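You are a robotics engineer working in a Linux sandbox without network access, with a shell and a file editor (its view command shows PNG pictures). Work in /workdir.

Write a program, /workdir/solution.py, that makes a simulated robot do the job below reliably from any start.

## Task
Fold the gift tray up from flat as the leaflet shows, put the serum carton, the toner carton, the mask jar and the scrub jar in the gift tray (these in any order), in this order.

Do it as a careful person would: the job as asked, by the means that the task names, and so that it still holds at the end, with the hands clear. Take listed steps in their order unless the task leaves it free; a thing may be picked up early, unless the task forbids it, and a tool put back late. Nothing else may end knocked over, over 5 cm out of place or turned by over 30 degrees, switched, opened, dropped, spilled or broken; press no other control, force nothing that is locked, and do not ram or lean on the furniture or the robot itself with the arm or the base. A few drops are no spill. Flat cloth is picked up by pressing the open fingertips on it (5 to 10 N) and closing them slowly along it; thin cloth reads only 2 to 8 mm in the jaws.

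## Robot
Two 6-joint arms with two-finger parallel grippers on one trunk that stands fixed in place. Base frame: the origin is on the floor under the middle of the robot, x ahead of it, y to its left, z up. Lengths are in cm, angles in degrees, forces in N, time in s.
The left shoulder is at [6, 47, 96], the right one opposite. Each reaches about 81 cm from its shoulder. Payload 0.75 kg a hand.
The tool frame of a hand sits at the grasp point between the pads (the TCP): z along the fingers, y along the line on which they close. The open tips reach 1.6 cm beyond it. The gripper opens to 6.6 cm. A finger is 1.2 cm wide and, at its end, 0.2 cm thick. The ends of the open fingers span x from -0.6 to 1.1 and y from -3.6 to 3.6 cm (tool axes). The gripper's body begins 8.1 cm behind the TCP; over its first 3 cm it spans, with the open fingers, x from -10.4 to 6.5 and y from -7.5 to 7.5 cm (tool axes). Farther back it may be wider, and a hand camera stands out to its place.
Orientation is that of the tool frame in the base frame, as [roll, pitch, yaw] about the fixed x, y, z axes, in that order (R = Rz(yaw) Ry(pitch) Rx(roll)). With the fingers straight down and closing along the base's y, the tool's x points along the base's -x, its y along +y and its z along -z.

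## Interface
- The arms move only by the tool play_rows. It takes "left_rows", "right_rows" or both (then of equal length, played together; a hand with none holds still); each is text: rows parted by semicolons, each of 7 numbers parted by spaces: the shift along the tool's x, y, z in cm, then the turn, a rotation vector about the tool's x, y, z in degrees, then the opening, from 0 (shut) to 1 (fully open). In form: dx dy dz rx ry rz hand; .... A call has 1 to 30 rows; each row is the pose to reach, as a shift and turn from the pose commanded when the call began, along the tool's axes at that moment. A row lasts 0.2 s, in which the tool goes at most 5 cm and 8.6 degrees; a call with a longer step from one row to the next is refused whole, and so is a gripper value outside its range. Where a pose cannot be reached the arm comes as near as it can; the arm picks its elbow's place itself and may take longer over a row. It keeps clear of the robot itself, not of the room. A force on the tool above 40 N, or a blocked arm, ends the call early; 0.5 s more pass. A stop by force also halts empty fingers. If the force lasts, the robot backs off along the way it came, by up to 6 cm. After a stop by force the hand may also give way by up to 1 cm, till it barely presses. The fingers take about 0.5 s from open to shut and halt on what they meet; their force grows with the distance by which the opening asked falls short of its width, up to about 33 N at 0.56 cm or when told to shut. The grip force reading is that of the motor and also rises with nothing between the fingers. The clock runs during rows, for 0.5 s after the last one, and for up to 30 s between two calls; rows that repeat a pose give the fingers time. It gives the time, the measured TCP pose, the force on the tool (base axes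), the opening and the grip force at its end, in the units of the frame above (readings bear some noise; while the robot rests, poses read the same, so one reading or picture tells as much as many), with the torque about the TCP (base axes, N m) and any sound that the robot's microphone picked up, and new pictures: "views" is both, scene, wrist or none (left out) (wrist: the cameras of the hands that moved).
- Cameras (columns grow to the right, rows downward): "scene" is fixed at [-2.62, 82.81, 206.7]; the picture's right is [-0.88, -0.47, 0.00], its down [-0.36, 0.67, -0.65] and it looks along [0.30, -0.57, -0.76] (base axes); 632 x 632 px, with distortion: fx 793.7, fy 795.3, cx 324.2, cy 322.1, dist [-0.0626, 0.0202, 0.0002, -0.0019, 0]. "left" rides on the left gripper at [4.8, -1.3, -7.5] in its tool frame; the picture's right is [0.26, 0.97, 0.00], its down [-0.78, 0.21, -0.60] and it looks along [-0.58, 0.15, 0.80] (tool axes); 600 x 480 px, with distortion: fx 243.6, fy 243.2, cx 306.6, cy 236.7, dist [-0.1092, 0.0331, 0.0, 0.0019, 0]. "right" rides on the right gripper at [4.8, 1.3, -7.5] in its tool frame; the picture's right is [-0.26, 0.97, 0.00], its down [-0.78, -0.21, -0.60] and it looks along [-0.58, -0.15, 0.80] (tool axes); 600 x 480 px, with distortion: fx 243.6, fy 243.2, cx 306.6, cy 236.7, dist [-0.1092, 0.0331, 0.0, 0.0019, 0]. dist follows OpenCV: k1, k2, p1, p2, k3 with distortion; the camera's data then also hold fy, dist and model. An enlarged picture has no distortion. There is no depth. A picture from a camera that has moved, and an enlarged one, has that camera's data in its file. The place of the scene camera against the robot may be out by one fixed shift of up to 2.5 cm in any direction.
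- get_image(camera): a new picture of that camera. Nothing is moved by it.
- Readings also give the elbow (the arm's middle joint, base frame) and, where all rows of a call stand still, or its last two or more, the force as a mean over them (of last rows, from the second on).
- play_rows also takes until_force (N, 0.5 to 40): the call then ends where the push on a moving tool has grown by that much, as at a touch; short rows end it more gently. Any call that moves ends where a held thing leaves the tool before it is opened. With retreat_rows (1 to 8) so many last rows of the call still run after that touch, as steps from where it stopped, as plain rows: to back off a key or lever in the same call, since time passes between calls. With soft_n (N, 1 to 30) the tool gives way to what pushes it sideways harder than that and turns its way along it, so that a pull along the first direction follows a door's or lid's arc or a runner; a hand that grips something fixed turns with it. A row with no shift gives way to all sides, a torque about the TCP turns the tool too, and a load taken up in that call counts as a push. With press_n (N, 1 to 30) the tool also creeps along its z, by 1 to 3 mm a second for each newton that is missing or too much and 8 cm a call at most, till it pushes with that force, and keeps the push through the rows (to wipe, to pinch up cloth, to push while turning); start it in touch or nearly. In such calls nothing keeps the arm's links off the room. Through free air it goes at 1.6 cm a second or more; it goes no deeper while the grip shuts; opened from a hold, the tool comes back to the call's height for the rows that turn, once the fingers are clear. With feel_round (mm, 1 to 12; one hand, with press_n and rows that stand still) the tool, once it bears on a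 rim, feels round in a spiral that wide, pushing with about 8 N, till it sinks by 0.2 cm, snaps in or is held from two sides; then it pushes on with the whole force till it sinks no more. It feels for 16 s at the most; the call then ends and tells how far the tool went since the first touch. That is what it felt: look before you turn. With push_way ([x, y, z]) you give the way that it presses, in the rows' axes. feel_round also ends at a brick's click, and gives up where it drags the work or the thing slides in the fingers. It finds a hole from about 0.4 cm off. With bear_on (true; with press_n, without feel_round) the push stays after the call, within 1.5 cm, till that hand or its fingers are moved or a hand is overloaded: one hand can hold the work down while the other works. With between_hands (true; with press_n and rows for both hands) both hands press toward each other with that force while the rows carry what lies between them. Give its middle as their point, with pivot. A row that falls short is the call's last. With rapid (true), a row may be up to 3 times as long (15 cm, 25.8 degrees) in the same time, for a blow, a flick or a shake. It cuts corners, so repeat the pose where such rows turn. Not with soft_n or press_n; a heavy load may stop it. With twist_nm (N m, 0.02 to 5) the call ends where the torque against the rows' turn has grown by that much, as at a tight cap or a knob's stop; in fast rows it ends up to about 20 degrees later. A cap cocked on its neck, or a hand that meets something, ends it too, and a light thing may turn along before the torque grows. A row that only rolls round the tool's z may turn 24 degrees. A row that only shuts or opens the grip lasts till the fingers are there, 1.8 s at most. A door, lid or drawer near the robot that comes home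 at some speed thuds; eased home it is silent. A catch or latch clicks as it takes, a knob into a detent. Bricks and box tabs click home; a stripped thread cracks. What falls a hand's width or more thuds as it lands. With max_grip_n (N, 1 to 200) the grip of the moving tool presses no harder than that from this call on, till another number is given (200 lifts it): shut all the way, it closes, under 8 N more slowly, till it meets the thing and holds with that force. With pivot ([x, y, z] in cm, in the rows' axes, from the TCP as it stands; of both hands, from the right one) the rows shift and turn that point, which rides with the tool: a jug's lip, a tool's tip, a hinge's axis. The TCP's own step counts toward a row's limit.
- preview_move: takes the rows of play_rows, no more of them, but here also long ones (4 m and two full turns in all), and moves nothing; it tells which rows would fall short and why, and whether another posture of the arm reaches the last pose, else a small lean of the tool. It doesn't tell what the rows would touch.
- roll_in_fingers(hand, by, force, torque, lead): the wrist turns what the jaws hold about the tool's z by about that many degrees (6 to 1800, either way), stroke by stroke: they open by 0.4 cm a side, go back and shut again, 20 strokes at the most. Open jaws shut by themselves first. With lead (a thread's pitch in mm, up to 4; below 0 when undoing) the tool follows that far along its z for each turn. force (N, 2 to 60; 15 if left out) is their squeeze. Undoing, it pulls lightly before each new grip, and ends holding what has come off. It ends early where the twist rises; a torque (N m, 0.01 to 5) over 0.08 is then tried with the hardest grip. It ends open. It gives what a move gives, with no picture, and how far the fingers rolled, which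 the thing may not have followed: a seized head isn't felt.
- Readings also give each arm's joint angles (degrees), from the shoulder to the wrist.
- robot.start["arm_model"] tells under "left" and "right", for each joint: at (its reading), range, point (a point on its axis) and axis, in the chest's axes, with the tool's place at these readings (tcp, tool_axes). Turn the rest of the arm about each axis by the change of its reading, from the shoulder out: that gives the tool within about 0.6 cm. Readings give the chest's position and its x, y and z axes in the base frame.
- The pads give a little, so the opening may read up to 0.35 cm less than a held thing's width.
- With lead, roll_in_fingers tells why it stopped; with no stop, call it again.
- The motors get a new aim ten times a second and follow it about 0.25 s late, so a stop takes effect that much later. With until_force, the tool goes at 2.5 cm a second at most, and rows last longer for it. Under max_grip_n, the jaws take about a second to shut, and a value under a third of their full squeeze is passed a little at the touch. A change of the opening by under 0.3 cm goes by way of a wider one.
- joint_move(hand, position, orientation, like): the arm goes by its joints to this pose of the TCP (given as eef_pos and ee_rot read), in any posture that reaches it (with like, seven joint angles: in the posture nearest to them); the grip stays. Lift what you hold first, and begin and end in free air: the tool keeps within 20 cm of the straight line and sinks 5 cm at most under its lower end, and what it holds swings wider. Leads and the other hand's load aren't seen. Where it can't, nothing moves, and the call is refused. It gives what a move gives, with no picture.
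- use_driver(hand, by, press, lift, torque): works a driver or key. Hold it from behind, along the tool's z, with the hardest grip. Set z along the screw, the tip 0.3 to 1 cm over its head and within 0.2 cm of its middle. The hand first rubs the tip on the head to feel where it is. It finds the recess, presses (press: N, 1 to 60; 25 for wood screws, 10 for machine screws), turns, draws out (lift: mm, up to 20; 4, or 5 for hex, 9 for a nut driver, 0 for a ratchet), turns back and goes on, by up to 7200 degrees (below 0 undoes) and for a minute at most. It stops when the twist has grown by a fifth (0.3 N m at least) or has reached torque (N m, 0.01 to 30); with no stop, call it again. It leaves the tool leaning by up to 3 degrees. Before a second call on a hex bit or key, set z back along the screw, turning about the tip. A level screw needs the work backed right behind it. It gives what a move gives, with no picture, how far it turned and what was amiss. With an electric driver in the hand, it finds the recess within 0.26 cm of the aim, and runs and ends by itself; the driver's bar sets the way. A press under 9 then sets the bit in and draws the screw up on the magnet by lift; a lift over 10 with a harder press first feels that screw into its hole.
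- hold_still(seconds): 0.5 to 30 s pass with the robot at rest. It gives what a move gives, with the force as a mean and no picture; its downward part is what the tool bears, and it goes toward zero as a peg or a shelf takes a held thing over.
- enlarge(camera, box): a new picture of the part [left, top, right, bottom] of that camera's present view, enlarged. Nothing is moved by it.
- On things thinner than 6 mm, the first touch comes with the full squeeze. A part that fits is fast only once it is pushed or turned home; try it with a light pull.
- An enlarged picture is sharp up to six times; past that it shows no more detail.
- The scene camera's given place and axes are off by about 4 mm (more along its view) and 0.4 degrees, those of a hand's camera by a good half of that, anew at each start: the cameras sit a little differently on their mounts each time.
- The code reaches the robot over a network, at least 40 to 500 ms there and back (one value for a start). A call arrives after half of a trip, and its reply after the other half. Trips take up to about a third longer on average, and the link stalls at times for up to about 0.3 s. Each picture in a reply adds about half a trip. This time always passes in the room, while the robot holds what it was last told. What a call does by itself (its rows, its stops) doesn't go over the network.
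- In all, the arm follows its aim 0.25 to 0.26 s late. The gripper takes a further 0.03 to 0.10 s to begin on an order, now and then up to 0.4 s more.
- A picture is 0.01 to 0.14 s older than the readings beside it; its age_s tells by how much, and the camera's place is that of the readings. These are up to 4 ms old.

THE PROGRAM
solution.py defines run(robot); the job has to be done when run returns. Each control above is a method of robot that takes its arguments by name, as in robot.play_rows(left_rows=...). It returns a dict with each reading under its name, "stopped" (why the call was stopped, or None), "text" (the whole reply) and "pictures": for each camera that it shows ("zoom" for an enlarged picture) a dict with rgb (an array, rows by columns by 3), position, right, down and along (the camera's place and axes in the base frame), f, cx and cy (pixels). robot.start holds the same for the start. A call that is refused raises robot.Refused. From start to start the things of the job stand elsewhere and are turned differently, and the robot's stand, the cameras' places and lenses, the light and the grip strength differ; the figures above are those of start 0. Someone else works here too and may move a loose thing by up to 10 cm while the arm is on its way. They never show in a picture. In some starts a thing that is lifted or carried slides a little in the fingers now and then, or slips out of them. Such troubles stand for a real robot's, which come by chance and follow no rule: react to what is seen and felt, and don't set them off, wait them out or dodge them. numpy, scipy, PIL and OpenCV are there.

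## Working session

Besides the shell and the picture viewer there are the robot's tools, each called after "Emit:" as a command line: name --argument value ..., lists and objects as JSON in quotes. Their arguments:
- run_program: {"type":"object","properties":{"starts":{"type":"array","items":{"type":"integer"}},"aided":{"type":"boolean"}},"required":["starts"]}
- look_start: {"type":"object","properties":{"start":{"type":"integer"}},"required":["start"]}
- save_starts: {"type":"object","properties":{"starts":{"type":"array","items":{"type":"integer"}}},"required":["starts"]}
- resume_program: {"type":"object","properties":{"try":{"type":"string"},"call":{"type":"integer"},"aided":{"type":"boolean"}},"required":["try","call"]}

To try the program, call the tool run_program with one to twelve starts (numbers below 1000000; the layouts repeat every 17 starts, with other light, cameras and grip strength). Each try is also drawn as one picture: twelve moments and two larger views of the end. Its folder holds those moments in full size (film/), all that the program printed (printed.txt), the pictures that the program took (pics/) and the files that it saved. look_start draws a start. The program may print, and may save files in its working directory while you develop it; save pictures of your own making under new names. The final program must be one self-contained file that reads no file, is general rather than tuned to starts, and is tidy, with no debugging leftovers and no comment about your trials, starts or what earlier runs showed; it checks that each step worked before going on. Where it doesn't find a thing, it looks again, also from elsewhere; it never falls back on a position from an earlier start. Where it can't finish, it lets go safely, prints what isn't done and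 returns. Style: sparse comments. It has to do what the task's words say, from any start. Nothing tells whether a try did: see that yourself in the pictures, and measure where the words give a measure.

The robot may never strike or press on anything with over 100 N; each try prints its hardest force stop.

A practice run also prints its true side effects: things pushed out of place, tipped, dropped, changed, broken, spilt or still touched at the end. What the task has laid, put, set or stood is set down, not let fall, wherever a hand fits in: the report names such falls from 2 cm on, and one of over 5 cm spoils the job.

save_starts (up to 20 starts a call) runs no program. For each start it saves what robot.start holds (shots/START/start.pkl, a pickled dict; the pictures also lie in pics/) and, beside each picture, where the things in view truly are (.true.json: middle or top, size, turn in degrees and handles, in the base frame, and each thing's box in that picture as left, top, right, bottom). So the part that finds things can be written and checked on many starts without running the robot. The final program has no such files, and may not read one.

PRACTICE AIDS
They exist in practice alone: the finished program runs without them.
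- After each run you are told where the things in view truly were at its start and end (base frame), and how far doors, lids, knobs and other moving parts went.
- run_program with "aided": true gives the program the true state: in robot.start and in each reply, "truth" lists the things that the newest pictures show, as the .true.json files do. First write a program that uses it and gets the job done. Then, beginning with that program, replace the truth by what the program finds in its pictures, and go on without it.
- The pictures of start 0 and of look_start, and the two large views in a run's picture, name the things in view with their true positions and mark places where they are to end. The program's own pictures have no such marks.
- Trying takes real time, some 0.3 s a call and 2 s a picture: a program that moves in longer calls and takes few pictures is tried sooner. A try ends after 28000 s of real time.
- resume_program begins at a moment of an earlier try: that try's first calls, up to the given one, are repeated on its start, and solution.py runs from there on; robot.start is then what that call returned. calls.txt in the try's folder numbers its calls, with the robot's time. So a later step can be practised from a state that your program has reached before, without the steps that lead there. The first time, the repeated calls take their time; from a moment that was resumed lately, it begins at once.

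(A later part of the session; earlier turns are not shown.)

Emit:
run_program --starts '[130,131,132]' --aided true

```text
start 130: the program ran to its end; ended at 871 s after 390 calls; force stops 0; side effects: none; picture: runs/081_start130/film.png
truly, at the start (base frame, cm): gift tray middle [40.8, -5.7, 74.9], turned -88.0 degrees; serum carton middle [58.0, 13.9, 76.5], turned 62.0 degrees; gift tray inside top [41.2, -5.7, 75.1], turned -88.0 degrees; toner carton middle [55.6, -31.4, 76.5], turned 173.0 degrees; mask jar middle [30.9, 31.0, 76.5], turned 8.0 degrees; scrub jar middle [44.8, -34.0, 76.8], turned -128.0 degrees; gift tray right front ear middle [31.8, -21.5, 74.9], turned to 0.0 degrees (shut 90.0, open 0.0); gift tray right outer wall middle [41.4, -20.9, 74.9], turned to 0.0 degrees (shut 90.0, open 0.0); gift tray right wall top middle [41.5, -23.8, 74.9], turned to -0.0 degrees (shut 90.0, open 0.0); gift tray right inner wall middle [41.6, -26.6, 74.9], turned to -0.0 degrees (shut 90.0, open 0.0); gift tray left front ear middle [30.6, 9.3, 74.9], turned to 0.0 degrees (shut 90.0, open 0.0); gift tray left wall top middle [40.1, 12.3, 74.9], turned to -0.0 degrees (shut 90.0, open 0.0); gift tray left outer wall middle [40.2, 9.4, 74.9], turned to 0.0 degrees (shut 90.0, open 0.0); gift tray left inner wall middle [40.0, 15.1, 74.9], turned to -0.0 degrees (shut 90.0, open 0.0); gift tray right back ear middle [51.0, -20.8, 74.9], turned to 0.0 degrees (shut 90.0, open 0.0); gift tray front wall middle [31.1, -6.1, 74.9], turned to -0.0 degrees (shut 90.0, open 0.0)
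truly, at the end (base frame, cm): gift tray middle [41.1, -6.1, 74.9], turned -95.0 degrees; serum carton middle [41.7, 1.4, 76.8], turned -4.0 degrees; gift tray inside top [41.5, -6.1, 75.1], turned -95.0 degrees; toner carton middle [40.8, -13.5, 76.8], turned 176.0 degrees; mask jar middle [39.0, -5.8, 77.1], turned 5.0 degrees; scrub jar middle [44.2, -6.4, 77.1], turned -131.0 degrees; gift tray right wall top middle [40.1, -18.3, 80.0], turned to 93.5 degrees (shut 90.0, open 0.0); gift tray left wall top middle [42.1, 6.2, 80.0], turned to 91.9 degrees (shut 90.0, open 0.0); gift tray right outer wall middle [40.1, -18.6, 77.5], turned to 89.5 degrees (shut 90.0, open 0.0); gift tray left outer wall middle [42.1, 6.5, 77.5], turned to 89.5 degrees (shut 90.0, open 0.0); gift tray right inner wall middle [40.2, -17.9, 77.5], turned to 85.6 degrees (shut 90.0, open 0.0); gift tray left inner wall middle [42.1, 5.8, 77.5], turned to 87.3 degrees (shut 90.0, open 0.0); gift tray front wall middle [34.1, -5.5, 77.5], turned to 91.4 degrees (shut 90.0, open 0.0); gift tray back wall middle [48.2, -6.6, 77.5], turned to 91.4 degrees (shut 90.0, open 0.0); blue work board middle [42.9, -5.7, 74.4], turned -88.0 degrees; leaflet middle [73.9, 21.0, 87.3], turned -90.0 degrees
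truly, parts that move: gift tray right front ear turns from 90 (shut) to 0 (open) degrees: 0 at the start, -76.9 to 165.1 on the way, 89.6 at the end; gift tray right outer wall turns from 90 (shut) to 0 (open) degrees: 0 at the start, 0 to 90.5 on the way, 89.5 at the end; gift tray right wall top turns from 90 (shut) to 0 (open) degrees: -0 at the start, -0 to 99.7 on the way, 93.5 at the end; gift tray right inner wall turns from 90 (shut) to 0 (open) degrees: -0 at the start, -0 to 99.8 on the way, 85.6 at the end; gift tray left front ear turns from 90 (shut) to 0 (open) degrees: 0 at the start, -76.9 to 172 on the way, 89.6 at the end; gift tray left wall top turns from 90 (shut) to 0 (open) degrees: -0 at the start, -0 to 99.9 on the way, 91.9 at the end; gift tray left outer wall turns from 90 (shut) to 0 (open) degrees: 0 at the start, 0 to 90.5 on the way, 89.5 at the end; gift tray left inner wall turns from 90 (shut) to 0 (open) degrees: -0 at the start, -0 to 109.9 on the way, 87.3 at the end
retried: {'clear the serum carton away': 2}
The tray is folded and packed.

start 131: the program ran to its end; ended at 728 s after 375 calls; force stops 3, the hardest at 42 N; side effects: none; picture: runs/081_start131/film.png
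truly, at the start (base frame, cm): gift tray middle [39.4, 7.7, 74.9], turned -89.0 degrees; serum carton middle [57.1, 38.0, 76.5], turned -114.0 degrees; gift tray inside top [39.8, 7.7, 75.1], turned -89.0 degrees; toner carton middle [53.9, -24.5, 76.5], turned -171.0 degrees; mask jar middle [54.9, 24.8, 76.8], turned -25.0 degrees; scrub jar middle [31.9, -29.3, 76.6], turned 155.0 degrees; gift tray left outer wall middle [39.0, 22.9, 74.9], turned to 0.0 degrees (shut 90.0, open 0.0); gift tray left wall top middle [39.0, 25.8, 74.9], turned to -0.0 degrees (shut 90.0, open 0.0); gift tray left front ear middle [29.5, 22.9, 74.9], turned to 0.0 degrees (shut 90.0, open 0.0); gift tray right front ear middle [30.1, -7.9, 74.9], turned to 0.0 degrees (shut 90.0, open 0.0); gift tray left inner wall middle [38.9, 28.6, 74.9], turned to -0.0 degrees (shut 90.0, open 0.0); gift tray right wall top middle [39.8, -10.3, 74.9], turned to -0.0 degrees (shut 90.0, open 0.0); gift tray right inner wall middle [39.8, -13.1, 74.9], turned to -0.0 degrees (shut 90.0, open 0.0); gift tray right outer wall middle [39.7, -7.4, 74.9], turned to 0.0 degrees (shut 90.0, open 0.0); blue work board middle [41.4, 7.8, 74.4], turned -89.0 degrees; gift tray left back ear middle [48.6, 23.4, 74.9], turned to 0.0 degrees (shut 90.0, open 0.0)
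truly, at the end (base frame, cm): gift tray middle [39.4, 7.7, 74.9], turned -89.0 degrees; serum carton middle [57.2, 38.0, 76.5], turned -114.0 degrees; gift tray inside top [39.8, 7.7, 75.1], turned -89.0 degrees; toner carton middle [54.0, -24.5, 76.5], turned -171.0 degrees; mask jar middle [47.4, 40.4, 76.8], turned -23.0 degrees; scrub jar middle [31.9, -29.5, 76.6], turned 156.0 degrees; gift tray left inner wall middle [39.1, 22.1, 81.1], turned to 5.3 degrees (shut 90.0, open 0.0); gift tray right wall top middle [39.7, -4.6, 80.0], turned to 92.9 degrees (shut 90.0, open 0.0); gift tray left wall top middle [39.0, 23.7, 78.8], turned to 75.7 degrees (shut 90.0, open 0.0); gift tray right outer wall middle [39.7, -4.9, 77.5], turned to 89.5 degrees (shut 90.0, open 0.0); gift tray left outer wall middle [39.1, 22.1, 76.7], turned to 43.8 degrees (shut 90.0, open 0.0); gift tray right inner wall middle [39.7, -4.2, 77.5], turned to 86.3 degrees (shut 90.0, open 0.0); gift tray left front ear middle [35.2, 19.9, 77.3], turned to 88.2 degrees (shut 90.0, open 0.0); gift tray left back ear middle [43.0, 20.1, 77.3], turned to 88.2 degrees (shut 90.0, open 0.0); gift tray front wall middle [32.3, 7.5, 77.5], turned to 91.2 degrees (shut 90.0, open 0.0); gift tray back wall middle [46.5, 7.8, 77.5], turned to 91.2 degrees (shut 90.0, open 0.0)
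truly, parts that move: gift tray left outer wall turns from 90 (shut) to 0 (open) degrees: 0 at the start, 0 to 90.5 on the way, 43.8 at the end; gift tray left wall top turns from 90 (shut) to 0 (open) degrees: -0 at the start, -0 to 138.3 on the way, 75.7 at the end; gift tray left front ear turns from 90 (shut) to 0 (open) degrees: 0 at the start, -74.1 to 166.6 on the way, 88.2 at the end; gift tray right front ear turns from 90 (shut) to 0 (open) degrees: 0 at the start, -69.4 to 165.8 on the way, 89.6 at the end; gift tray left inner wall turns from 90 (shut) to 0 (open) degrees: -0 at the start, -24.8 to 69 on the way, 5.3 at the end; gift tray right wall top turns from 90 (shut) to 0 (open) degrees: -0 at the start, -0 to 99.9 on the way, 92.9 at the end; gift tray right inner wall turns from 90 (shut) to 0 (open) degrees: -0 at the start, -0 to 100.3 on the way, 86.3 at the end; gift tray right outer wall turns from 90 (shut) to 0 (open) degrees: 0 at the start, 0 to 90.5 on the way, 89.5 at the end
stopped in row 11 (left hand): the force on the tool passed its limit at 40 N (the readings are from after the
stopped in row 11 (left hand): the force on the tool passed its limit at 40 N (the readings are from after the
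stopped in row 12 (left hand): the force on the tool passed its limit at 42 N (the readings are from after the
retried: {'close the left end': 6}
Not done: close the left end; put the scrub jar in the tray; put the mask jar in the tray; put the toner carto

start 132: the program ran to its end; ended at 282 s after 141 calls; force stops 0; side effects: none; picture: runs/081_start132/film.png
truly, at the start (base frame, cm): gift tray middle [39.0, -5.0, 74.9], turned -89.0 degrees; serum carton middle [43.3, 32.0, 76.4], turned -35.0 degrees; gift tray inside top [39.4, -5.0, 75.1], turned -89.0 degrees; toner carton middle [57.4, -1.1, 76.5], turned 132.0 degrees; mask jar middle [30.1, 36.4, 76.0], turned -174.0 degrees; scrub jar middle [31.5, -32.0, 76.8], turned -93.0 degrees; gift tray front wall middle [29.3, -5.1, 74.9], turned to 0.0 degrees (shut 90.0, open 0.0); gift tray left inner wall middle [38.7, 15.9, 74.9], turned to 0.0 degrees (shut 90.0, open 0.0); gift tray left wall top middle [38.8, 13.0, 74.9], turned to 0.0 degrees (shut 90.0, open 0.0); gift tray left outer wall middle [38.8, 10.1, 74.9], turned to 0.0 degrees (shut 90.0, open 0.0); blue work board middle [41.0, -5.0, 74.4], turned -89.0 degrees; gift tray right front ear middle [29.7, -20.6, 74.9], turned to 0.0 degrees (shut 90.0, open 0.0); gift tray right outer wall middle [39.2, -20.2, 74.9], turned to 0.0 degrees (shut 90.0, open 0.0); gift tray left front ear middle [29.2, 10.3, 74.9], turned to 0.0 degrees (shut 90.0, open 0.0); gift tray left back ear middle [48.4, 10.6, 74.9], turned to 0.0 degrees (shut 90.0, open 0.0); gift tray right wall top middle [39.3, -23.0, 74.9], turned to 0.0 degrees (shut 90.0, open 0.0)
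truly, at the end (base frame, cm): gift tray middle [39.6, -4.8, 74.9], turned -90.0 degrees; serum carton middle [43.4, 32.1, 76.4], turned -34.0 degrees; gift tray inside top [40.0, -4.8, 75.1], turned -90.0 degrees; toner carton middle [50.7, -33.4, 76.5], turned 46.0 degrees; mask jar middle [30.1, 36.4, 76.0], turned -174.0 degrees; scrub jar middle [31.4, -35.2, 76.8], turned -92.0 degrees; gift tray right wall top middle [39.5, -22.8, 75.0], turned to -0.0 degrees (shut 90.0, open 0.0); gift tray right front ear middle [30.6, -20.1, 76.6], turned to 0.5 degrees (shut 90.0, open 0.0); gift tray right outer wall middle [39.5, -19.9, 75.0], turned to 0.4 degrees (shut 90.0, open 0.0); gift tray left front ear middle [30.8, 10.7, 76.6], turned to 0.7 degrees (shut 90.0, open 0.0); gift tray left wall top middle [39.7, 13.3, 75.0], turned to -0.0 degrees (shut 90.0, open 0.0); gift tray left outer wall middle [39.7, 10.4, 75.0], turned to 0.4 degrees (shut 90.0, open 0.0); gift tray right inner wall middle [39.4, -25.6, 75.0], turned to -0.0 degrees (shut 90.0, open 0.0); gift tray left inner wall middle [39.7, 16.1, 75.0], turned to -0.0 degrees (shut 90.0, open 0.0); gift tray right back ear middle [48.9, -20.3, 75.8], turned to 0.1 degrees (shut 90.0, open 0.0); gift tray left back ear middle [49.1, 10.6, 75.8], turned to 0.3 degrees (shut 90.0, open 0.0)
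truly, parts that move: gift tray front wall turns from 90 (shut) to 0 (open) degrees: 0 at the start, 0 to 87.5 on the way, 42.4 at the end; gift tray left inner wall turns from 90 (shut) to 0 (open) degrees: 0 at the start, 0 to 0 on the way, -0 at the end; gift tray left wall top turns from 90 (shut) to 0 (open) degrees: 0 at the start, 0 to 0 on the way, -0 at the end; gift tray left outer wall turns from 90 (shut) to 0 (open) degrees: 0 at the start, 0 to 2.4 on the way, 0.4 at the end; gift tray right front ear turns from 90 (shut) to 0 (open) degrees: 0 at the start, 0 to 0.6 on the way, 0.5 at the end; gift tray right outer wall turns from 90 (shut) to 0 (open) degrees: 0 at the start, 0 to 2 on the way, 0.4 at the end; gift tray left front ear turns from 90 (shut) to 0 (open) degrees: 0 at the start, -0.8 to 1 on the way, 0.7 at the end; gift tray left back ear turns from 90 (shut) to 0 (open) degrees: 0 at the start, 0 to 0.4 on the way, 0.3 at the end
retried: {'raise the front wall': 6}
Not done: raise the front wall; raise the back wall; fold in the right front ear; fold in the right back ear;
```

```bash
cd /workdir; awk "/STEP raise the front wall 1/{f=1} /STEP raise the front wall 5/{f=0} f" runs/081_start132/log.txt > runs/tmp/log.txt; W=170 ./lg tmp '.' | cut -c1-170
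```

```text
STEP raise the front wall 1
[62] hold r [10.1 3.9 2 ] w0.00 e[-0.3 -0.3 -0.5] o0.0 F[-5 -4 2.] T39.0,-5.0,1
[63] touch r [10.2 3.8 -0.1] w0.00 e[-0.2 -0.4 -0.2] o0.0 F[-10 -9 9.] T39.1,-5.0,1
[64] hold r [10.4 3.9 0.3] w0.00 e[-0.1 -0.2 0.2] o-0.4 F[-7 -5 28.] T39.1,-5.0,1
[65] start_long_walls l [-13.7 8.1 2.1][-8.2 5.1 4 ] w6.61 e[-0.2 -0.1 0.1] o0.0 F[0 0 2.] T39.1,-5.0,1
[66] touch l [-13.9 8.5 -0.4][-8.4 5.4 1.5] w6.61 e[-0.3 0.2 -0.2] o0.0 F[0 0 6.] T39.1,-5.0,1
[67] touch l [-13.9 8.5 -0.4][-8.4 5.4 1.5] w6.61 e[-0.3 0.2 0.3] o0.0 F[-3 7 14.] T39.1,-5.0,1
[68] start_long_walls l [-11.6 8.3 -0.4][-6.3 5 1.7] w6.61 e[0.2 -0.1 0.1] o0.0 F[-12 5 6.] T39.1,-5.0,1
[69] start_long_walls l [-11.2 8.4 2.7][-5.9 5 4.8] w6.61 e[-0.1 -0 -0.2] o0.0 F[-10 1 -4.] bw=9 fw=2 T39.3,-4.9,1
[70] start_long_walls l [-5 9.6 11.2][0.3 6.4 13.4] w6.61 e[2.3 1.3 -0.2] o0.0 F[0 0 -3.] T39.3,-4.9,0
[71] start_long_walls l [-12.6 8.1 -0.1][-6.2 8.6 1.6] w6.61 e[0 -0.1 0.1] o0.0 F[1 -1 2.] T39.3,-4.9,0
[72] start_long_walls l [-2.8 8.2 12.5][3.4 8.9 14.8] w6.61 e[-0.1 -0 -0 ] o0.0 F[-8 6 2.] bw=50 fw=4 low=2 T42.0,-4.9,0
[73] start_long_walls l [-1.5 8.5 13.1][-1.2 8.6 13.2] w0.33 e[0.7 0.3 -0.6] o0.0 F[10 -10 -3.] bw=51 fw=13 low=2 T42.2,-4.9,0
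[74] start_long_walls l [-4.7 8.6 7.2] w0.30 e[0.8 0.4 0.1] o0.0 F[-4 5 2.] bw=19 low=2 row=2 T39.7,-4.8,0
[75] start_long_walls l [-8.8 7.8 7.5][-5 8.2 8.6] w3.99 e[-0.3 -0.2 -0 ] o0.0 F[2 -5 -2.] bw=20 fw=42 low=2 row=2 T39.8,-4.8,0
[76] start_long_walls l [-10.4 7.9 13.5][-6.5 8.2 14.4] w3.99 e[0 -0.1 -0 ] o0.0 F[-1 0 -3.] bw=20 fw=42 low=2 row=2 T39.8,-4.8,0
[77] let_go r [10.7 3.8 6.1] w0.00 e[-0.1 -0.1 0.1] o-0.4 F[3 1 -4.] bw=20 fw=42 T39.4,-4.8,0
LOOK v7 t=153 [38.8 -5 75 -0.3] w=0.007 fw=44 bw=21 | bw=20 fw=42 T39.4,-4.8,0
STEP raise the front wall 2
[82] hold r [1.4 -1.8 2.6] w0.00 e[-0.1 0.2 0.1] o-0.4 F[1 1 2.] bw=20 fw=42 T39.4,-4.8,0
[83] touch r [1.3 -2.1 0.3] w0.00 e[-0.2 -0.1 0.2] o-0.4 F[-7 -7 12.] bw=20 fw=42 T39.4,-4.8,0
[84] hold r [1.3 -2.1 0.3] w0.00 e[-0.2 -0.1 0.1] o-0.4 F[-4 -0 27.] bw=20 fw=42 T39.4,-4.8,0
[85] crease l [-12.9 6 2.2] w0.00 e[-0.1 -0 0.2] o0.0 F[1 -1 2.] bw=20 fw=42 T39.4,-4.8,0
[87] crease l [-1.7 9 -0.2] w0.00 e[1.6 2.9 -2.2] o0.0 F[-6 5 8.] bw=20 fw=42 T39.4,-4.8,0
[88] crease l [-9.1 6.1 7.7] w0.00 e[-0.1 0.1 -0.3] o0.0 F[0 2 -4.] bw=20 fw=42 T39.4,-4.8,0
[89] let_go r [1 -2.1 8 ] w0.00 e[-0.3 0.1 -0 ] o-0.4 F[-1 -1 -4.] bw=20 fw=42 T39.4,-4.8,0
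LOOK v8 t=178 [38.9 -5 75 -0.3] w=0.006 fw=45 bw=22 | bw=20 fw=42 T39.4,-4.8,0
STEP raise the front wall 3
[94] hold r [1.3 -2.1 2.3] w0.00 e[-0.2 -0.1 -0.2] o-0.4 F[-1 -1 2.] bw=20 fw=42 T39.4,-4.8,0
[95] touch r [1.3 -2.2 0.3] w0.00 e[-0.2 -0.1 0.2] o-0.4 F[-6 -7 12.] bw=20 fw=42 T39.4,-4.8,0
[96] hold r [1.3 -2.2 0.3] w0.00 e[-0.2 -0.1 0.1] o-0.4 F[-5 0 25.] bw=20 fw=42 T39.4,-4.8,0
[97] crease l [-12.9 5.9 1.9] w0.00 e[-0.1 -0.1 -0.1] o0.0 F[1 0 1.] bw=20 fw=42 T39.4,-4.8,0
[99] crease l [-1.7 8.9 -0.2] w0.00 e[1.7 2.8 -2.2] o0.0 F[-5 4 7.] bw=20 fw=42 T39.4,-4.8,0
[100] crease l [-9.1 6.2 7.9] w0.00 e[-0.1 0.2 -0.1] o0.0 F[2 -1 -3.] bw=20 fw=42 T39.4,-4.8,0
[101] let_go r [1 -2.2 7.9] w0.00 e[-0.3 0 -0.1] o-0.4 F[-1 -0 -3.] bw=20 fw=42 T39.4,-4.8,0
LOOK v9 t=204 [38.9 -5 75 -0.3] w=0.006 fw=45 bw=22 | bw=20 fw=42 T39.4,-4.8,0
STEP raise the front wall 4
[106] hold r [1.6 -2 2.6] w0.02 e[0.1 -0 0.1] o-0.4 F[1 1 2.] bw=20 fw=42 T39.4,-4.8,0
[107] touch r [1.4 -2.2 0.3] w0.02 e[-0.1 -0.2 0.2] o-0.4 F[-7 -8 15.] bw=20 fw=42 T39.4,-4.8,0
[108] hold r [1.4 -2.2 0.3] w0.02 e[-0.2 -0.2 0.1] o-0.4 F[-2 2 27.] bw=20 fw=42 T39.4,-4.8,0
[109] crease l [-13.1 6 2 ] w0.00 e[-0.3 -0 -0 ] o0.0 F[1 -2 3.] bw=20 fw=42 T39.4,-4.8,0
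[111] crease l [-1.8 8.9 -0.2] w0.00 e[1.6 2.8 -2.2] o0.0 F[-4 3 7.] bw=20 fw=42 T39.5,-4.8,0
[112] crease l [-9 6.2 7.8] w0.00 e[0 0.2 -0.2] o0.0 F[1 -2 -3.] bw=20 fw=42 T39.5,-4.8,0
[113] let_go r [1.4 -2.2 7.8] w0.02 e[-0 0 -0.2] o-0.4 F[-1 -2 -4.] bw=20 fw=42 T39.5,-4.8,0
LOOK v10 t=229 [38.9 -5 75 -0.3] w=0.006 fw=45 bw=22 | bw=20 fw=42 T39.5,-4.8,0
```

```bash
cd /workdir; awk "/STEP close the left end 2/{f=1} /STEP close the left end 5/{f=0} f" runs/081_start131/log.txt > runs/tmp/log.txt; W=160 ./lg tmp 'STEP|LOOK|!!|raise_flap|roll_over|>>|back_off' | sed -e 's/ riw=8. row=90 rwt=9.//'
```

```text
STEP close the left end 2
[239] raise_flap l [0.1 18 5.3][0.1 23.7 2 ] w6.59 e[0.1 -0.1 -0 ] o-0.1 F[0 -1 2.] low=18 T42.1,9.2,8
[240] raise_flap l [-0 14.2 3.7][-0.1 19.8 0.3] w6.59 e[0 -0.6 0.3] o-0.1 F[-4 2 2.] low=18 T42.1,9.2,8
[241] raise_flap l [-0 12.5 7.2][-0.1 18.2 3.8] w6.59 e[0 -0.7 0.1] o-0.1 F[-0 1 -5.] liw=4 low=36 lwt=4 T42.1,9.2,8
[242] raise_flap l [0.1 7.4 11.4][0 13.1 8 ] w6.59 e[0.1 -0.3 0.2] o-0.1 F[-4 4 0.] liw=5 low=80 lwt=6 T42.1,9.2,8
[243] raise_flap l [-0.5 4.6 8.3][-0.3 10.2 5.1] w6.49 e[-0.4 -0.4 0.1] o-0.1 F[-1 -3 11.] liw=12 low=83 lwt=94 T42.1,9.2,8
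[244] raise_flap l [-0.1 15.3 15.3][-0.1 21 12 ] w6.62 e[-0.1 -0 -0 ] o-0.1 F[0 -0 -3.] low=83 lwt=50 T42.1,9.2,8
LOOK v18 t=458 [42.2 9.3 74.7 7.9] w=0.018 row=88 rwt=88 riw=92 low=47 lwt=49 liw=6 | low=83 lwt=50 T42.1,9.2,8
[248] roll_over l [-0.2 17.6 6 ][-0.2 21.2 4.5] w3.88 e[-0.2 -0 0 ] o-0.1 F[-0 -1 2.] low=46 lwt=50 T42.1,9.2,8
[249] roll_over l [0 12.6 7 ][-0 18.6 4.5] w6.52 e[0 -0.2 0.1] o-0.1 F[-3 5 2.] liw=2 low=73 lwt=54 T42.1,9.2,8
[250] roll_over l [0.1 8.8 5.8][0.1 14.8 3.3] w6.53 e[0.1 -0 0.1] o-0.1 F[-3 4 4.] liw=5 low=90 lwt=80 T42.1,9.2,8
[251] roll_over l [0.3 9.4 2.4][0.2 12.7 2.3] w3.28 e[0.2 -0.1 0.1] o-0.1 F[-0 7 8.] liw=42 low=90 lwt=100 T42.1,9.2,8
[252] roll_over l [0.3 10.2 1.5][0.2 12.9 1.5] w2.73 e[0.2 0.3 0.3] o-0.1 F[-2 6 8.] liw=57 low=90 lwt=100 T42.1,9.2,8
[253] roll_over l [0.2 10.5 1.8][0.2 12.9 1.7] w2.36 e[0.2 -0.1 0.1] o-0.1 F[-4 6 2.] liw=61 low=89 lwt=98 T42.1,9.2,8
[254] roll_over l [0.3 10 1.1][0.3 12.9 1.2] w2.87 e[0.3 0.2 0.2] o-0.1 F[-3 8 11.] liw=57 low=90 lwt=99 T42.1,9.1,8
[255] roll_over l [0.2 10.4 1.5][0.2 12.9 1.4] w2.46 e[0.2 -0.2 0.1] o-0.1 F[-3 4 2.] liw=61 low=89 lwt=98 T42.1,9.1,8
[256] roll_over l [0.3 10.1 1.1][0.2 12.9 1.2] w2.81 e[0.2 0.4 0.4] o-0.1 F[-6 10 12.] liw=58 low=90 lwt=99 T42.1,9.1,8
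[257] roll_over l [0.2 10.4 1.4][0.2 12.8 1.4] w2.43 e[0.2 -0.2 0.1] o-0.1 F[-3 4 2.] liw=61 low=89 lwt=98 T42.1,9.1,8
[258] roll_over l [0 8.4 9 ][0.1 15 9 ] w6.59 e[0.1 -0.2 -0 ] o-0.1 F[0 -0 -3.] liw=41 low=52 lwt=58 T42.1,9.1,8
LOOK v19 t=492 [42.3 9.3 74.7 8.1] w=0.013 row=89 rwt=88 riw=92 low=51 lwt=45 liw=72 | liw=41 low=52 lwt=58 T42.1,9.1,8
STEP close the left end 3
[274] roll_over l [0.1 12.7 6.7][0.1 17.9 2.6] w6.59 e[0.1 -0.1 0.1] o-0.1 F[-3 1 2.] liw=41 low=52 lwt=58 T42.1,9.1,8
[275] roll_over l [0.1 6.9 8.6][-0 12 4.4] w6.59 e[0.1 -0.6 0.3] o-0.1 F[-4 5 2.] liw=41 low=85 lwt=58 T42.1,9.1,8
[276] roll_over l [-0.1 11.3 6.3][-0 12 5.6] w1.02 e[0 -0.6 1.1] o-0.1 F[-4 2 35.] liw=11 low=77 lwt=95 T42.1,9.1,8
[277] roll_over l [0.1 6.9 10.2][0 11.6 5.6] w6.56 e[0.2 -0.9 1.4] o-0.1 F[-3 3 4.] liw=28 low=82 lwt=69 T42.2,9.1,8
[278] roll_over l [-0.3 7.6 3.1][-0.3 10.4 2.9] w2.84 e[0 -2.1 0.8] o-0.1 F[-0 -1 8.] liw=58 low=89 lwt=98 T42.2,9.1,8
[279] roll_over l [-0.6 8.3 1.8][-0.6 10.9 1.8] w2.56 e[-0.3 -1.7 0.6] o-0.1 F[2 -6 8.] liw=63 low=89 lwt=97 T42.2,9.1,8
[280] roll_over l [-0.5 10.7 2.2] w0.25 e[-0.3 -1.1 0.2] o-0.1 F[-5 1 2.] liw=69 low=88 lwt=89 T42.2,9.1,8
[281] roll_over l [-0.5 10.3 2.4][-0.4 11.1 2.4] w0.78 e[-0.3 -1.6 0.7] o-0.1 F[2 -8 9.] liw=69 low=88 lwt=89 T42.2,9.1,8
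[282] roll_over l [-0.5 11 2 ] w0.00 e[-0.3 -1.2 0.4] o-0.1 F[1 -7 6.] liw=67 low=89 lwt=91 T42.2,9.1,8
[283] roll_over l [-0.4 10.5 1 ] w0.00 e[-0.2 -1.7 0.6] o-0.1 F[4 -10 18.] liw=58 low=89 lwt=99 T42.2,9.1,8
[284] roll_over l [-0.8 10.1 1.9][-0.8 10.9 1.9] w0.81 e[-0.6 -1.8 0.2] o-0.1 F[5 -13 -4.] liw=62 low=89 lwt=96 T42.1,9.2,8
[285] roll_over l [-0.6 11.1 1.9] w0.00 e[-0.5 -1.2 0.2] o-0.1 F[4 -8 -2.] liw=65 low=89 lwt=93 T42.1,9.2,8
[286] roll_over l [-0.6 10.6 0.8] w0.00 e[-0.3 -1.7 0.4] o-0.1 F[4 -12 18.] liw=57 low=89 lwt=99 T42.1,9.2,8
[287] roll_over l [-0.8 10.3 1.9][-0.8 11.1 1.9] w0.78 e[-0.6 -1.6 0.2] o-0.1 F[3 -11 -4.] liw=64 low=89 lwt=95 T42.1,9.3,8
[288] roll_over l [-0.5 11.3 2 ] w0.01 e[-0.4 -1 0.3] o-0.1 F[2 -6 -2.] liw=66 low=89 lwt=92 T42.1,9.3,8
[289] roll_over l [-0.6 10.6 0.7] w0.01 e[-0.4 -1.7 0.2] o-0.1 F[2 -11 19.] liw=58 low=89 lwt=99 T42.1,9.3,8
[290] roll_over l [-0 8.5 8.8][-0.1 15.1 8.8] w6.55 e[-0 -0.1 -0.2] o-0.1 F[-0 0 -2.] liw=39 low=89 lwt=58 T41.9,10.2,7
LOOK v20 t=562 [42 10.4 74.7 7.7] w=0.013 row=90 rwt=88 riw=92 low=52 lwt=45 liw=71 | liw=39 low=52 lwt=58 T41.9,10.2,7
STEP close the left end 4
[306] roll_over l [0.1 12.7 6.7][0.1 17.9 2.7] w6.60 e[0.1 -0.1 0.2] o-0.1 F[-3 2 2.] liw=39 low=52 lwt=58 T41.9,10.2,8
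[307] roll_over l [0.1 6.9 8.7][-0 12 4.5] w6.60 e[0.1 -0.6 0.4] o-0.1 F[-4 4 2.] liw=39 low=85 lwt=58 T41.9,10.2,8
[308] roll_over l [-0 13.4 4.8][0 14.4 3.9] w1.38 e[-0.2 1.6 -0.5] o-0.1 F[-8 17 23.] liw=-25 low=39 lwt=138 T41.9,10.2,7
[309] roll_over l [0.3 7.2 9.9][0.2 11.9 5.3] w6.60 e[0.3 -0.6 1.1] o-0.1 F[-2 5 4.] liw=-6 low=69 lwt=107 T42.0,10.1,7
 >> stopped in row 11 (left hand): the force on the tool passed its limit at 40 N (the readings are from after the stop); the commanded pose is now the measured
[310] roll_over l [1 8.8 6 ][0.8 12.3 5.3] w3.62 e[0 0.1 0 ] o-0.1 F[-0 -1 5.] liw=5 low=69 lwt=100 T42.0,10.1,7
!! stopped in row 11 (left hand): the force on the tool passed its limit at 40 N (the readings are from after the stop); the commanded pose is now the measured 
[311] back_off l [1 8.2 11.7][0.8 13.1 10.8] w4.92 e[-0 0.1 -0.2] o-0.1 F[0 -1 -2.] liw=5 low=69 lwt=73 T42.0,10.1,7
[312] back_off r [-0.2 -5.9 10.6][-0.3 -4.7 11 ] w1.32 e[-0.1 -0 -0.6] o0.2 F[1 2 -3.] liw=5 low=51 lwt=73 T42.0,10.0,7
LOOK v21 t=610 [42.1 10.2 74.7 7.5] w=0.020 row=88 rwt=88 riw=92 low=51 lwt=45 liw=72 | liw=5 low=51 lwt=73 T42.0,10.0,7
STEP slide the tray back 1
LOOK v22 t=632 [39.5 8.2 74.7 1.5] w=0.021 row=88 rwt=88 riw=92 low=51 lwt=45 liw=71 | liw=5 low=51 lwt=73 T39.4,7.9,1
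```

```bash
cd /workdir; for a in "130 right" "130 left" "131 right"; do set -- $a; awk "/STEP close the $2 end 2/{f=1} /STEP seat the $2/{f=0} f" runs/081_start$1/log.txt > runs/tmp/log.txt; echo == $a; W=160 ./lg tmp 'raise_flap|roll_over|click' | sed -e 's/ T[0-9].*//' -e 's/ riw=8. row=90 rwt=9.//' | sed -n 4,14p; done; for r in runs/078_* runs/071_*; do grep -h " raise_flap " $r/log.txt | awk 'NR%6==4' | sed -e 's/\. \+/ /g' -e 's/\[ \+/[/g' -e 's/  */ /g' -e 's/ [lr][bf]e=[0-9]*//g' -e 's/ T.*//' -e 's/ e\[.*q5=[0-9]*//' -e 's/ riw=8. row=90 rwt=9.//' -e "s/^/${r: -3} /"; done; grep -h "SPOT\|STEP\|!!" runs/081_start130/log.txt | head -20
```

```text
== 130 right
[237] raise_flap r [-0.1 -13.1 6.8][-0 -7.4 10.2] w6.62 e[-0 0.2 0.1] o-0.0 F[-5 -4 1.] riw=3 row=83 rwt=5
[238] raise_flap r [-0.3 -10.5 5 ][-0.5 -4.9 8.2] w6.48 e[-0.3 0.4 -0 ] o-0.0 F[1 4 9.] riw=11 row=87 rwt=99
[239] raise_flap r [-0.1 -21 11.9][-0.1 -15.2 15.2] w6.61 e[-0.1 0 -0.1] o-0.0 F[-0 0 -4.] row=48 rwt=53
[243] roll_over r [0 -20.9 4.8][0 -18.1 6 ] w3.02 e[0 -0.1 0.1] o-0.0 F[0 1 3.] row=48 rwt=53
[244] roll_over r [-0.1 -18.7 4.5][-0.1 -12.6 7 ] w6.56 e[-0.1 0.1 0.1] o-0.0 F[-4 -4 2.] row=73 rwt=55
[245] roll_over r [0 -14.9 3.3][0 -8.8 5.8] w6.57 e[0 0 0.1] o-0.0 F[-5 -4 3.] riw=4 row=90 rwt=81
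[247] roll_over r [0.2 -12.5 2.5][0.3 -9.4 2.6] w3.07 e[0.3 0.2 0.3] o-0.0 F[-2 -8 7.] riw=43 row=90 rwt=100
[249] roll_over r [-0.1 -12.9 1.3][-0.1 -10.1 1.2] w2.77 e[-0.1 -0.2 0 ] o-0.0 F[-3 -7 8.] riw=56 row=90 rwt=100
[250] roll_over r [-0.1 -12.9 1.5][-0.1 -10.9 1.5] w1.96 e[-0.1 0 0.1] o-0.0 F[-5 -5 4.] riw=81 row=89 rwt=84
[251] roll_over r [-0.1 -12.9 0.9][-0.1 -10.2 0.9] w2.69 e[-0.1 -0.3 -0 ] o-0.0 F[-2 -5 5.] riw=69 row=90 rwt=91
[252] roll_over r [-0.1 -12.8 1 ][-0.1 -11.3 1 ] w1.59 e[-0.1 -0.2 -0 ] o-0.0 F[-6 -6 3.] riw=97 row=90 rwt=74
== 130 left
[295] raise_flap l [-0.2 7.4 11.2][-0.2 13.1 7.9] w6.58 e[-0.2 -0.3 0.1] o0.2 F[-4 6 -0.] liw=3 low=84 lwt=4
[296] raise_flap l [-0.6 4.7 8.1][-0.5 10.3 4.9] w6.46 e[-0.6 -0.2 -0 ] o0.2 F[-1 -2 11.] liw=14 low=86 lwt=95
[297] raise_flap l [-0 15.2 15.2][-0 20.9 11.8] w6.62 e[-0.1 -0.1 -0.2] o0.2 F[1 0 -4.] low=86 lwt=51
[301] roll_over l [-0.1 18.1 5.7][-0.1 20.8 4.6] w2.95 e[-0.1 0.1 -0 ] o0.2 F[-0 -1 2.] low=47 lwt=51
[302] roll_over l [0 12.6 7 ][-0 18.7 4.4] w6.58 e[0 -0.1 0 ] o0.2 F[-5 4 2.] low=74 lwt=54
[303] roll_over l [0.1 8.8 5.7][0.1 14.9 3.2] w6.58 e[0.1 -0 -0 ] o0.2 F[-4 5 2.] liw=5 low=90 lwt=80
[305] roll_over l [0.1 9.4 2.5][0.1 12.5 2.4] w3.08 e[0.1 -0.2 0.3] o0.2 F[-1 8 5.] liw=41 low=90 lwt=100
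[307] roll_over l [0 10.1 1.2][-0 12.9 1.2] w2.73 e[0 0.2 -0 ] o0.2 F[-0 3 7.] liw=56 low=90 lwt=100
[308] roll_over l [-0 11 1.4][-0 12.8 1.4] w1.87 e[0 0 0.] o0.2 F[-5 9 3.] liw=82 low=89 lwt=84
[309] roll_over l [-0.1 9.9 0.7][-0.1 12.9 0.7] w3.05 e[-0 0.1 -0.3] o0.2 F[-4 9 5.] liw=65 low=88 lwt=90
[311] roll_over l [0 11.7 0.7][0 12.8 0.7] w1.13 e[0.1 0.4 -0.1] o0.2 F[-8 14 8.] liw=107 low=90 lwt=69
== 131 right
[187] raise_flap r [-0.2 -13 6.7][-0.1 -7.4 10 ] w6.57 e[-0.1 0.2 -0 ] o0.2 F[-6 -6 0.] riw=3 row=85 rwt=4
[188] raise_flap r [-0.4 -10.6 4.9][-0.6 -4.9 8.1] w6.47 e[-0.5 0.3 -0.2] o0.2 F[1 3 9.] riw=13 row=88 rwt=99
[189] raise_flap r [-0.1 -21 11.9][-0.1 -15.2 15.2] w6.59 e[-0.1 0 -0.1] o0.2 F[0 0 -3.] row=48 rwt=52
[193] roll_over r [0 -20.9 4.7][0.1 -18.1 5.8] w3.01 e[0 -0.1 0 ] o0.2 F[-0 -0 1.] row=48 rwt=52
[194] roll_over r [-0 -18.8 4.5][-0 -12.7 6.9] w6.56 e[-0 0 0.] o0.2 F[-4 -6 2.] row=73 rwt=56
[195] roll_over r [0.1 -14.8 3.2][0.1 -8.8 5.7] w6.56 e[0.1 0 0 ] o0.2 F[-4 -6 3.] riw=4 row=90 rwt=80
[196] roll_over r [-0 -12.5 2.5][0 -9.6 2.6] w2.86 e[0 0.1 0.4] o0.2 F[-6 -14 9.] riw=42 row=90 rwt=100
[198] roll_over r [-0.3 -12.9 1.3][-0.2 -10.2 1.2] w2.70 e[-0.2 -0.3 -0 ] o0.2 F[-2 -8 6.] riw=57 row=90 rwt=99
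[199] roll_over r [-0.2 -12.8 1.4][-0.2 -11.2 1.4] w1.64 e[-0.2 -0.1 0.1] o0.2 F[-5 -9 5.] riw=93 row=90 rwt=75
[200] roll_over r [-0.2 -13 1.4][-0.3 -12 1.4] w1.00 e[-0.2 -0.2 -0.3] o0.2 F[8 10 -4.] riw=100 row=90 rwt=79
 >> heard: click, click
113 [248] raise_flap r [-0.1 -13.1 7.3][-0 -7.4 10.7] w6.60 bw=88 fw=92 riw=4 row=80 rwt=5
113 [305] raise_flap l [-0.1 7.4 10.4][-0.2 13.1 7.1] w6.59 bw=91 fw=92 liw=4 low=85 lwt=4
114 [177] raise_flap r [-0.2 -13.2 7.1][-0.2 -7.5 10.5] w6.63 bw=92 fw=92 riw=3 row=85 rwt=4
115 [205] raise_flap r [-0.1 -13.3 7.1][-0 -7.6 10.5] w6.61 bw=90 fw=90 riw=4 row=84 rwt=5
115 [262] raise_flap l [-0 7.6 10.5][-0.1 13.3 7.1] w6.62 bw=91 fw=91 liw=4 low=82 lwt=5
117 [191] raise_flap r [-0.1 -13.1 7.1][-0 -7.5 10.5] w6.57 bw=90 fw=92 riw=3 row=89 rwt=4
117 [247] raise_flap l [0 7.4 10.6][-0 13.1 7.2] w6.62 bw=91 fw=92 liw=4 low=82 lwt=5
118 [207] raise_flap r [-0.1 -13.3 7.1][-0 -7.6 10.5] w6.60 bw=92 fw=92 riw=3 row=85 rwt=4
118 [293] raise_flap l [-0.3 7.5 10.5][-0.4 13.2 7.1] w6.62 bw=92 fw=92 liw=3 low=84 lwt=4
119 [215] raise_flap r [-0.2 -13.2 7.1][-0.1 -7.5 10.4] w6.60 bw=90 fw=92 riw=4 row=82 rwt=5
119 [270] raise_flap l [-0.1 7.4 10.4][-0.2 13.1 7.1] w6.61 bw=92 fw=92 liw=4 low=84 lwt=5
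123 [195] raise_flap r [-0.3 -13.2 7.2][-0.2 -7.5 10.5] w6.59 bw=88 fw=87 riw=4 row=82 rwt=5
123 [251] raise_flap l [0 7.6 10.5][-0.1 13.3 7.2] w6.61 bw=91 fw=88 liw=2 low=90 lwt=4 riw=87 row=89 rwt=92
125 [228] raise_flap r [-0.1 -13.3 7.1][-0 -7.7 10.5] w6.61 bw=89 fw=88 riw=4 row=83 rwt=5
125 [283] raise_flap l [-0 7.5 10.4][-0.1 13.2 7.1] w6.59 bw=91 fw=92 liw=4 low=86 lwt=4
102 [237] raise_flap r [-0.1 -13.1 7 ][-0 -7.4 10.4] w6.60 bw=92 fw=92 riw=4 row=84 rwt=5
106 [198] raise_flap r [-0.2 -13.1 7 ][-0.1 -7.4 10.4] w6.57 bw=92 fw=90 riw=3 row=85 rwt=5
106 [347] raise_flap l [-0 7.5 10.5][-0.1 13.2 7.2] w6.63 bw=91 fw=92 liw=3 low=87 lwt=4
107 [178] raise_flap r [0 -13 7.1][0.1 -7.3 10.5] w6.60 bw=92 fw=92 riw=4 row=86 rwt=5
107 [231] raise_flap l [-0.2 7.5 10.4][-0.3 13.2 7.1] w6.61 bw=92 fw=92 liw=4 low=83 lwt=5
110 [192] raise_flap r [-0.2 -13.1 7.1][-0.1 -7.4 10.5] w6.62 bw=92 fw=92 riw=4 row=82 rwt=5
110 [243] raise_flap l [-0 7.5 10.5][-0.1 13.2 7.1] w6.62 bw=91 fw=92 liw=3 low=87 lwt=4
111 [177] raise_flap r [-0 -13.1 7.2][0 -7.4 10.6] w6.61 bw=90 fw=85 riw=4 row=84 rwt=5
111 [228] raise_flap l [-0.1 7.4 10.3][-0.2 13.1 6.9] w6.62 bw=91 fw=90 liw=2 low=88 lwt=4
SPOT v2 board n=7 [42.8 -6.2 74.1] 1 s=0.38 
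SPOT v serum carton n=7 [57.5 13.8 76.2] 62 s=0.77 ([58.0, 13.9, 76.5], 62.0)
SPOT v toner carton n=7 [ 55.2 -31.4  76.3] -6 s=0.62 ([55.6, -31.4, 76.5], 173.0)
SPOT v mask jar n=7 [30.9 31.1 75.9] 0 s=0.97 ([30.9, 31.0, 76.5], 8.0)
SPOT v scrub jar n=7 [ 44.4 -33.8  76.5] 0 s=0.91 ([44.8, -34.0, 76.8], -128.0)
SPOT v toner carton n=11 [ 55.2 -31.4  76.3] -6 s=0.70 ([55.6, -31.4, 76.5], 173.0)
STEP clear the serum carton away 1
SPOT v3 serum carton n=1 [58.2 13.6 76.1] 62 s=0.82 ([58.0, 13.9, 76.5], 62.0)
SPOT v serum carton n=3 [49.9 24.8 76.2] 50 s=0.61 ([52.0, 27.4, 76.5], 47.0)
STEP clear the serum carton away 2
SPOT v5 serum carton n=1 [51.8 26.6 76.2] 45 s=0.79 ([52.0, 27.4, 76.5], 47.0)
SPOT v6 serum carton n=1 [52.1 27.  76.2] 46 s=0.76 ([52.0, 27.4, 76.5], 47.0)
SPOT v serum carton n=3 [48.8 27.1 76.1] 90 s=0.80 ([49.0, 27.3, 76.5], 92.0)
STEP clear the toner carton away 1
SPOT v8 toner carton n=1 [ 55.4 -31.5  76.3] -6 s=0.78 ([55.6, -31.4, 76.5], 173.0)
SPOT v10 toner carton n=3 [ 52.1 -38.2  76.2] 48 s=0.16 ([52.0, -39.1, 76.5], -134.0)
SPOT v toner carton n=7 [ 52.  -39.4  76.2] 46 s=0.80 ([52.0, -39.1, 76.5], -134.0)
STEP clear the scrub jar away 1
SPOT v11 scrub jar n=1 [ 44.6 -34.1  76.5] 0 s=0.77 ([44.8, -34.0, 76.8], -128.0)
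SPOT v scrub jar n=3 [ 39.8 -39.3  76.5] 0 s=0.95 ([40.1, -39.4, 76.8], -128.0)
```

```bash
cd /workdir; cat runs/077_start102/printed.txt | cut -c1-120; cat runs/076_start102/printed.txt | cut -c1-120
```

```text
down 0 3.72 [-9.   0.7] [-5.8 -9.3  6.2] 90.5 99.9 45.3
toggle 0 1.87 [-10.9   0.5] [ 1.   0.6 -4.7] 88.8 78.3 90.2
toggle 0 2.1 [-10.6   0.4] [ 7.8  8.  -3.7] 90.3 28.9 131.5
toggle 0 2.02 [-10.6   0.4] [ 8.   7.9 -4.3] 90.5 28.5 133.0
out 0 6.59 [-8.6  8.8] [-0.6 -0.2 -2.9] 51.9 51.0 69.3
down 0 3.09 [-9.5  2. ] [ -6.  -12.8   3.9] 90.6 62.3 86.7
down 0 2.67 [-10.    0.9] [-5.4 -9.6  4.8] 88.6 69.1 90.8
squeezed 0 0.84 [-11.7   0.7] [-1.1 -2.2 -0.8] 90.4 69.4 110.7
open 0 0.98 [-11.6   1.6] [ 5.8  6.8 -4.7] 89.9 71.4 108.7
pinch 0 0.83 [-11.7   1.7] [7.  7.9 0. ] 89.9 71.2 108.9
press 9 0 0.93 [-11.6   1.2] [-1.8 -0.9 23.7] 90.0 77.7 102.7
open 0 0.96 [-11.6   1.5] [ 7.4  8.5 -5.9] 89.7 77.4 102.9
pinch 0 0.96 [-11.6   1.5] [ 7.4  8.5 -5.9] 89.7 77.4 102.9
press 0 0 0.95 [-11.6   0.5] [0.9 1.6 3.4] 89.7 77.9 102.4
open 0 1.35 [-11.3   1.9] [ 5.3  6.5 -4.3] 89.6 77.3 101.7
pinch 0 0.85 [-11.6   2. ] [ 6.9  8.2 -0.2] 89.7 77.0 103.3
press 4 0 0.89 [-11.6   1.7] [-4.4 -3.5 23.1] 90.2 79.0 101.4
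open 2 1.28 [-11.3   1.9] [ 5.5  6.6 -2.5] 89.6 78.8 100.5
pinch 2 0.87 [-11.6   1.9] [ 7.5  7.8 -0.3] 89.7 79.2 101.2
press 14 2 0.91 [-11.6   0.7] [ 2.9  4.5 22.3] 89.7 79.4 101.0
down 0 3.75 [-9.   0.7] [ -4.8 -10.8   5.9] 90.5 99.8 45.4
toggle 0 0.82 [-11.9   0.4] [ 5.2  3.  -1. ] 90.3 71.4 108.7
toggle 2 0.86 [-11.8   0.4] [5.  1.9 1. ] 90.3 80.9 99.5
toggle 2 0.86 [-11.7   0.4] [6.7 3.9 0.9] 90.4 81.6 98.8
out 2 6.6 [-8.6  8.9] [-0.4 -0.7 -3.2] 89.5 81.4 97.7
down 2 3.03 [-9.5  2. ] [ -4.8 -10.2   3.8] 89.9 84.6 94.6
down 2 2.7 [-9.9  0.6] [-4.2 -7.6  2.8] 89.5 85.0 94.2
squeezed 2 0.85 [-11.6   0.4] [3.3 1.9 0.2] 90.4 85.4 95.2
```

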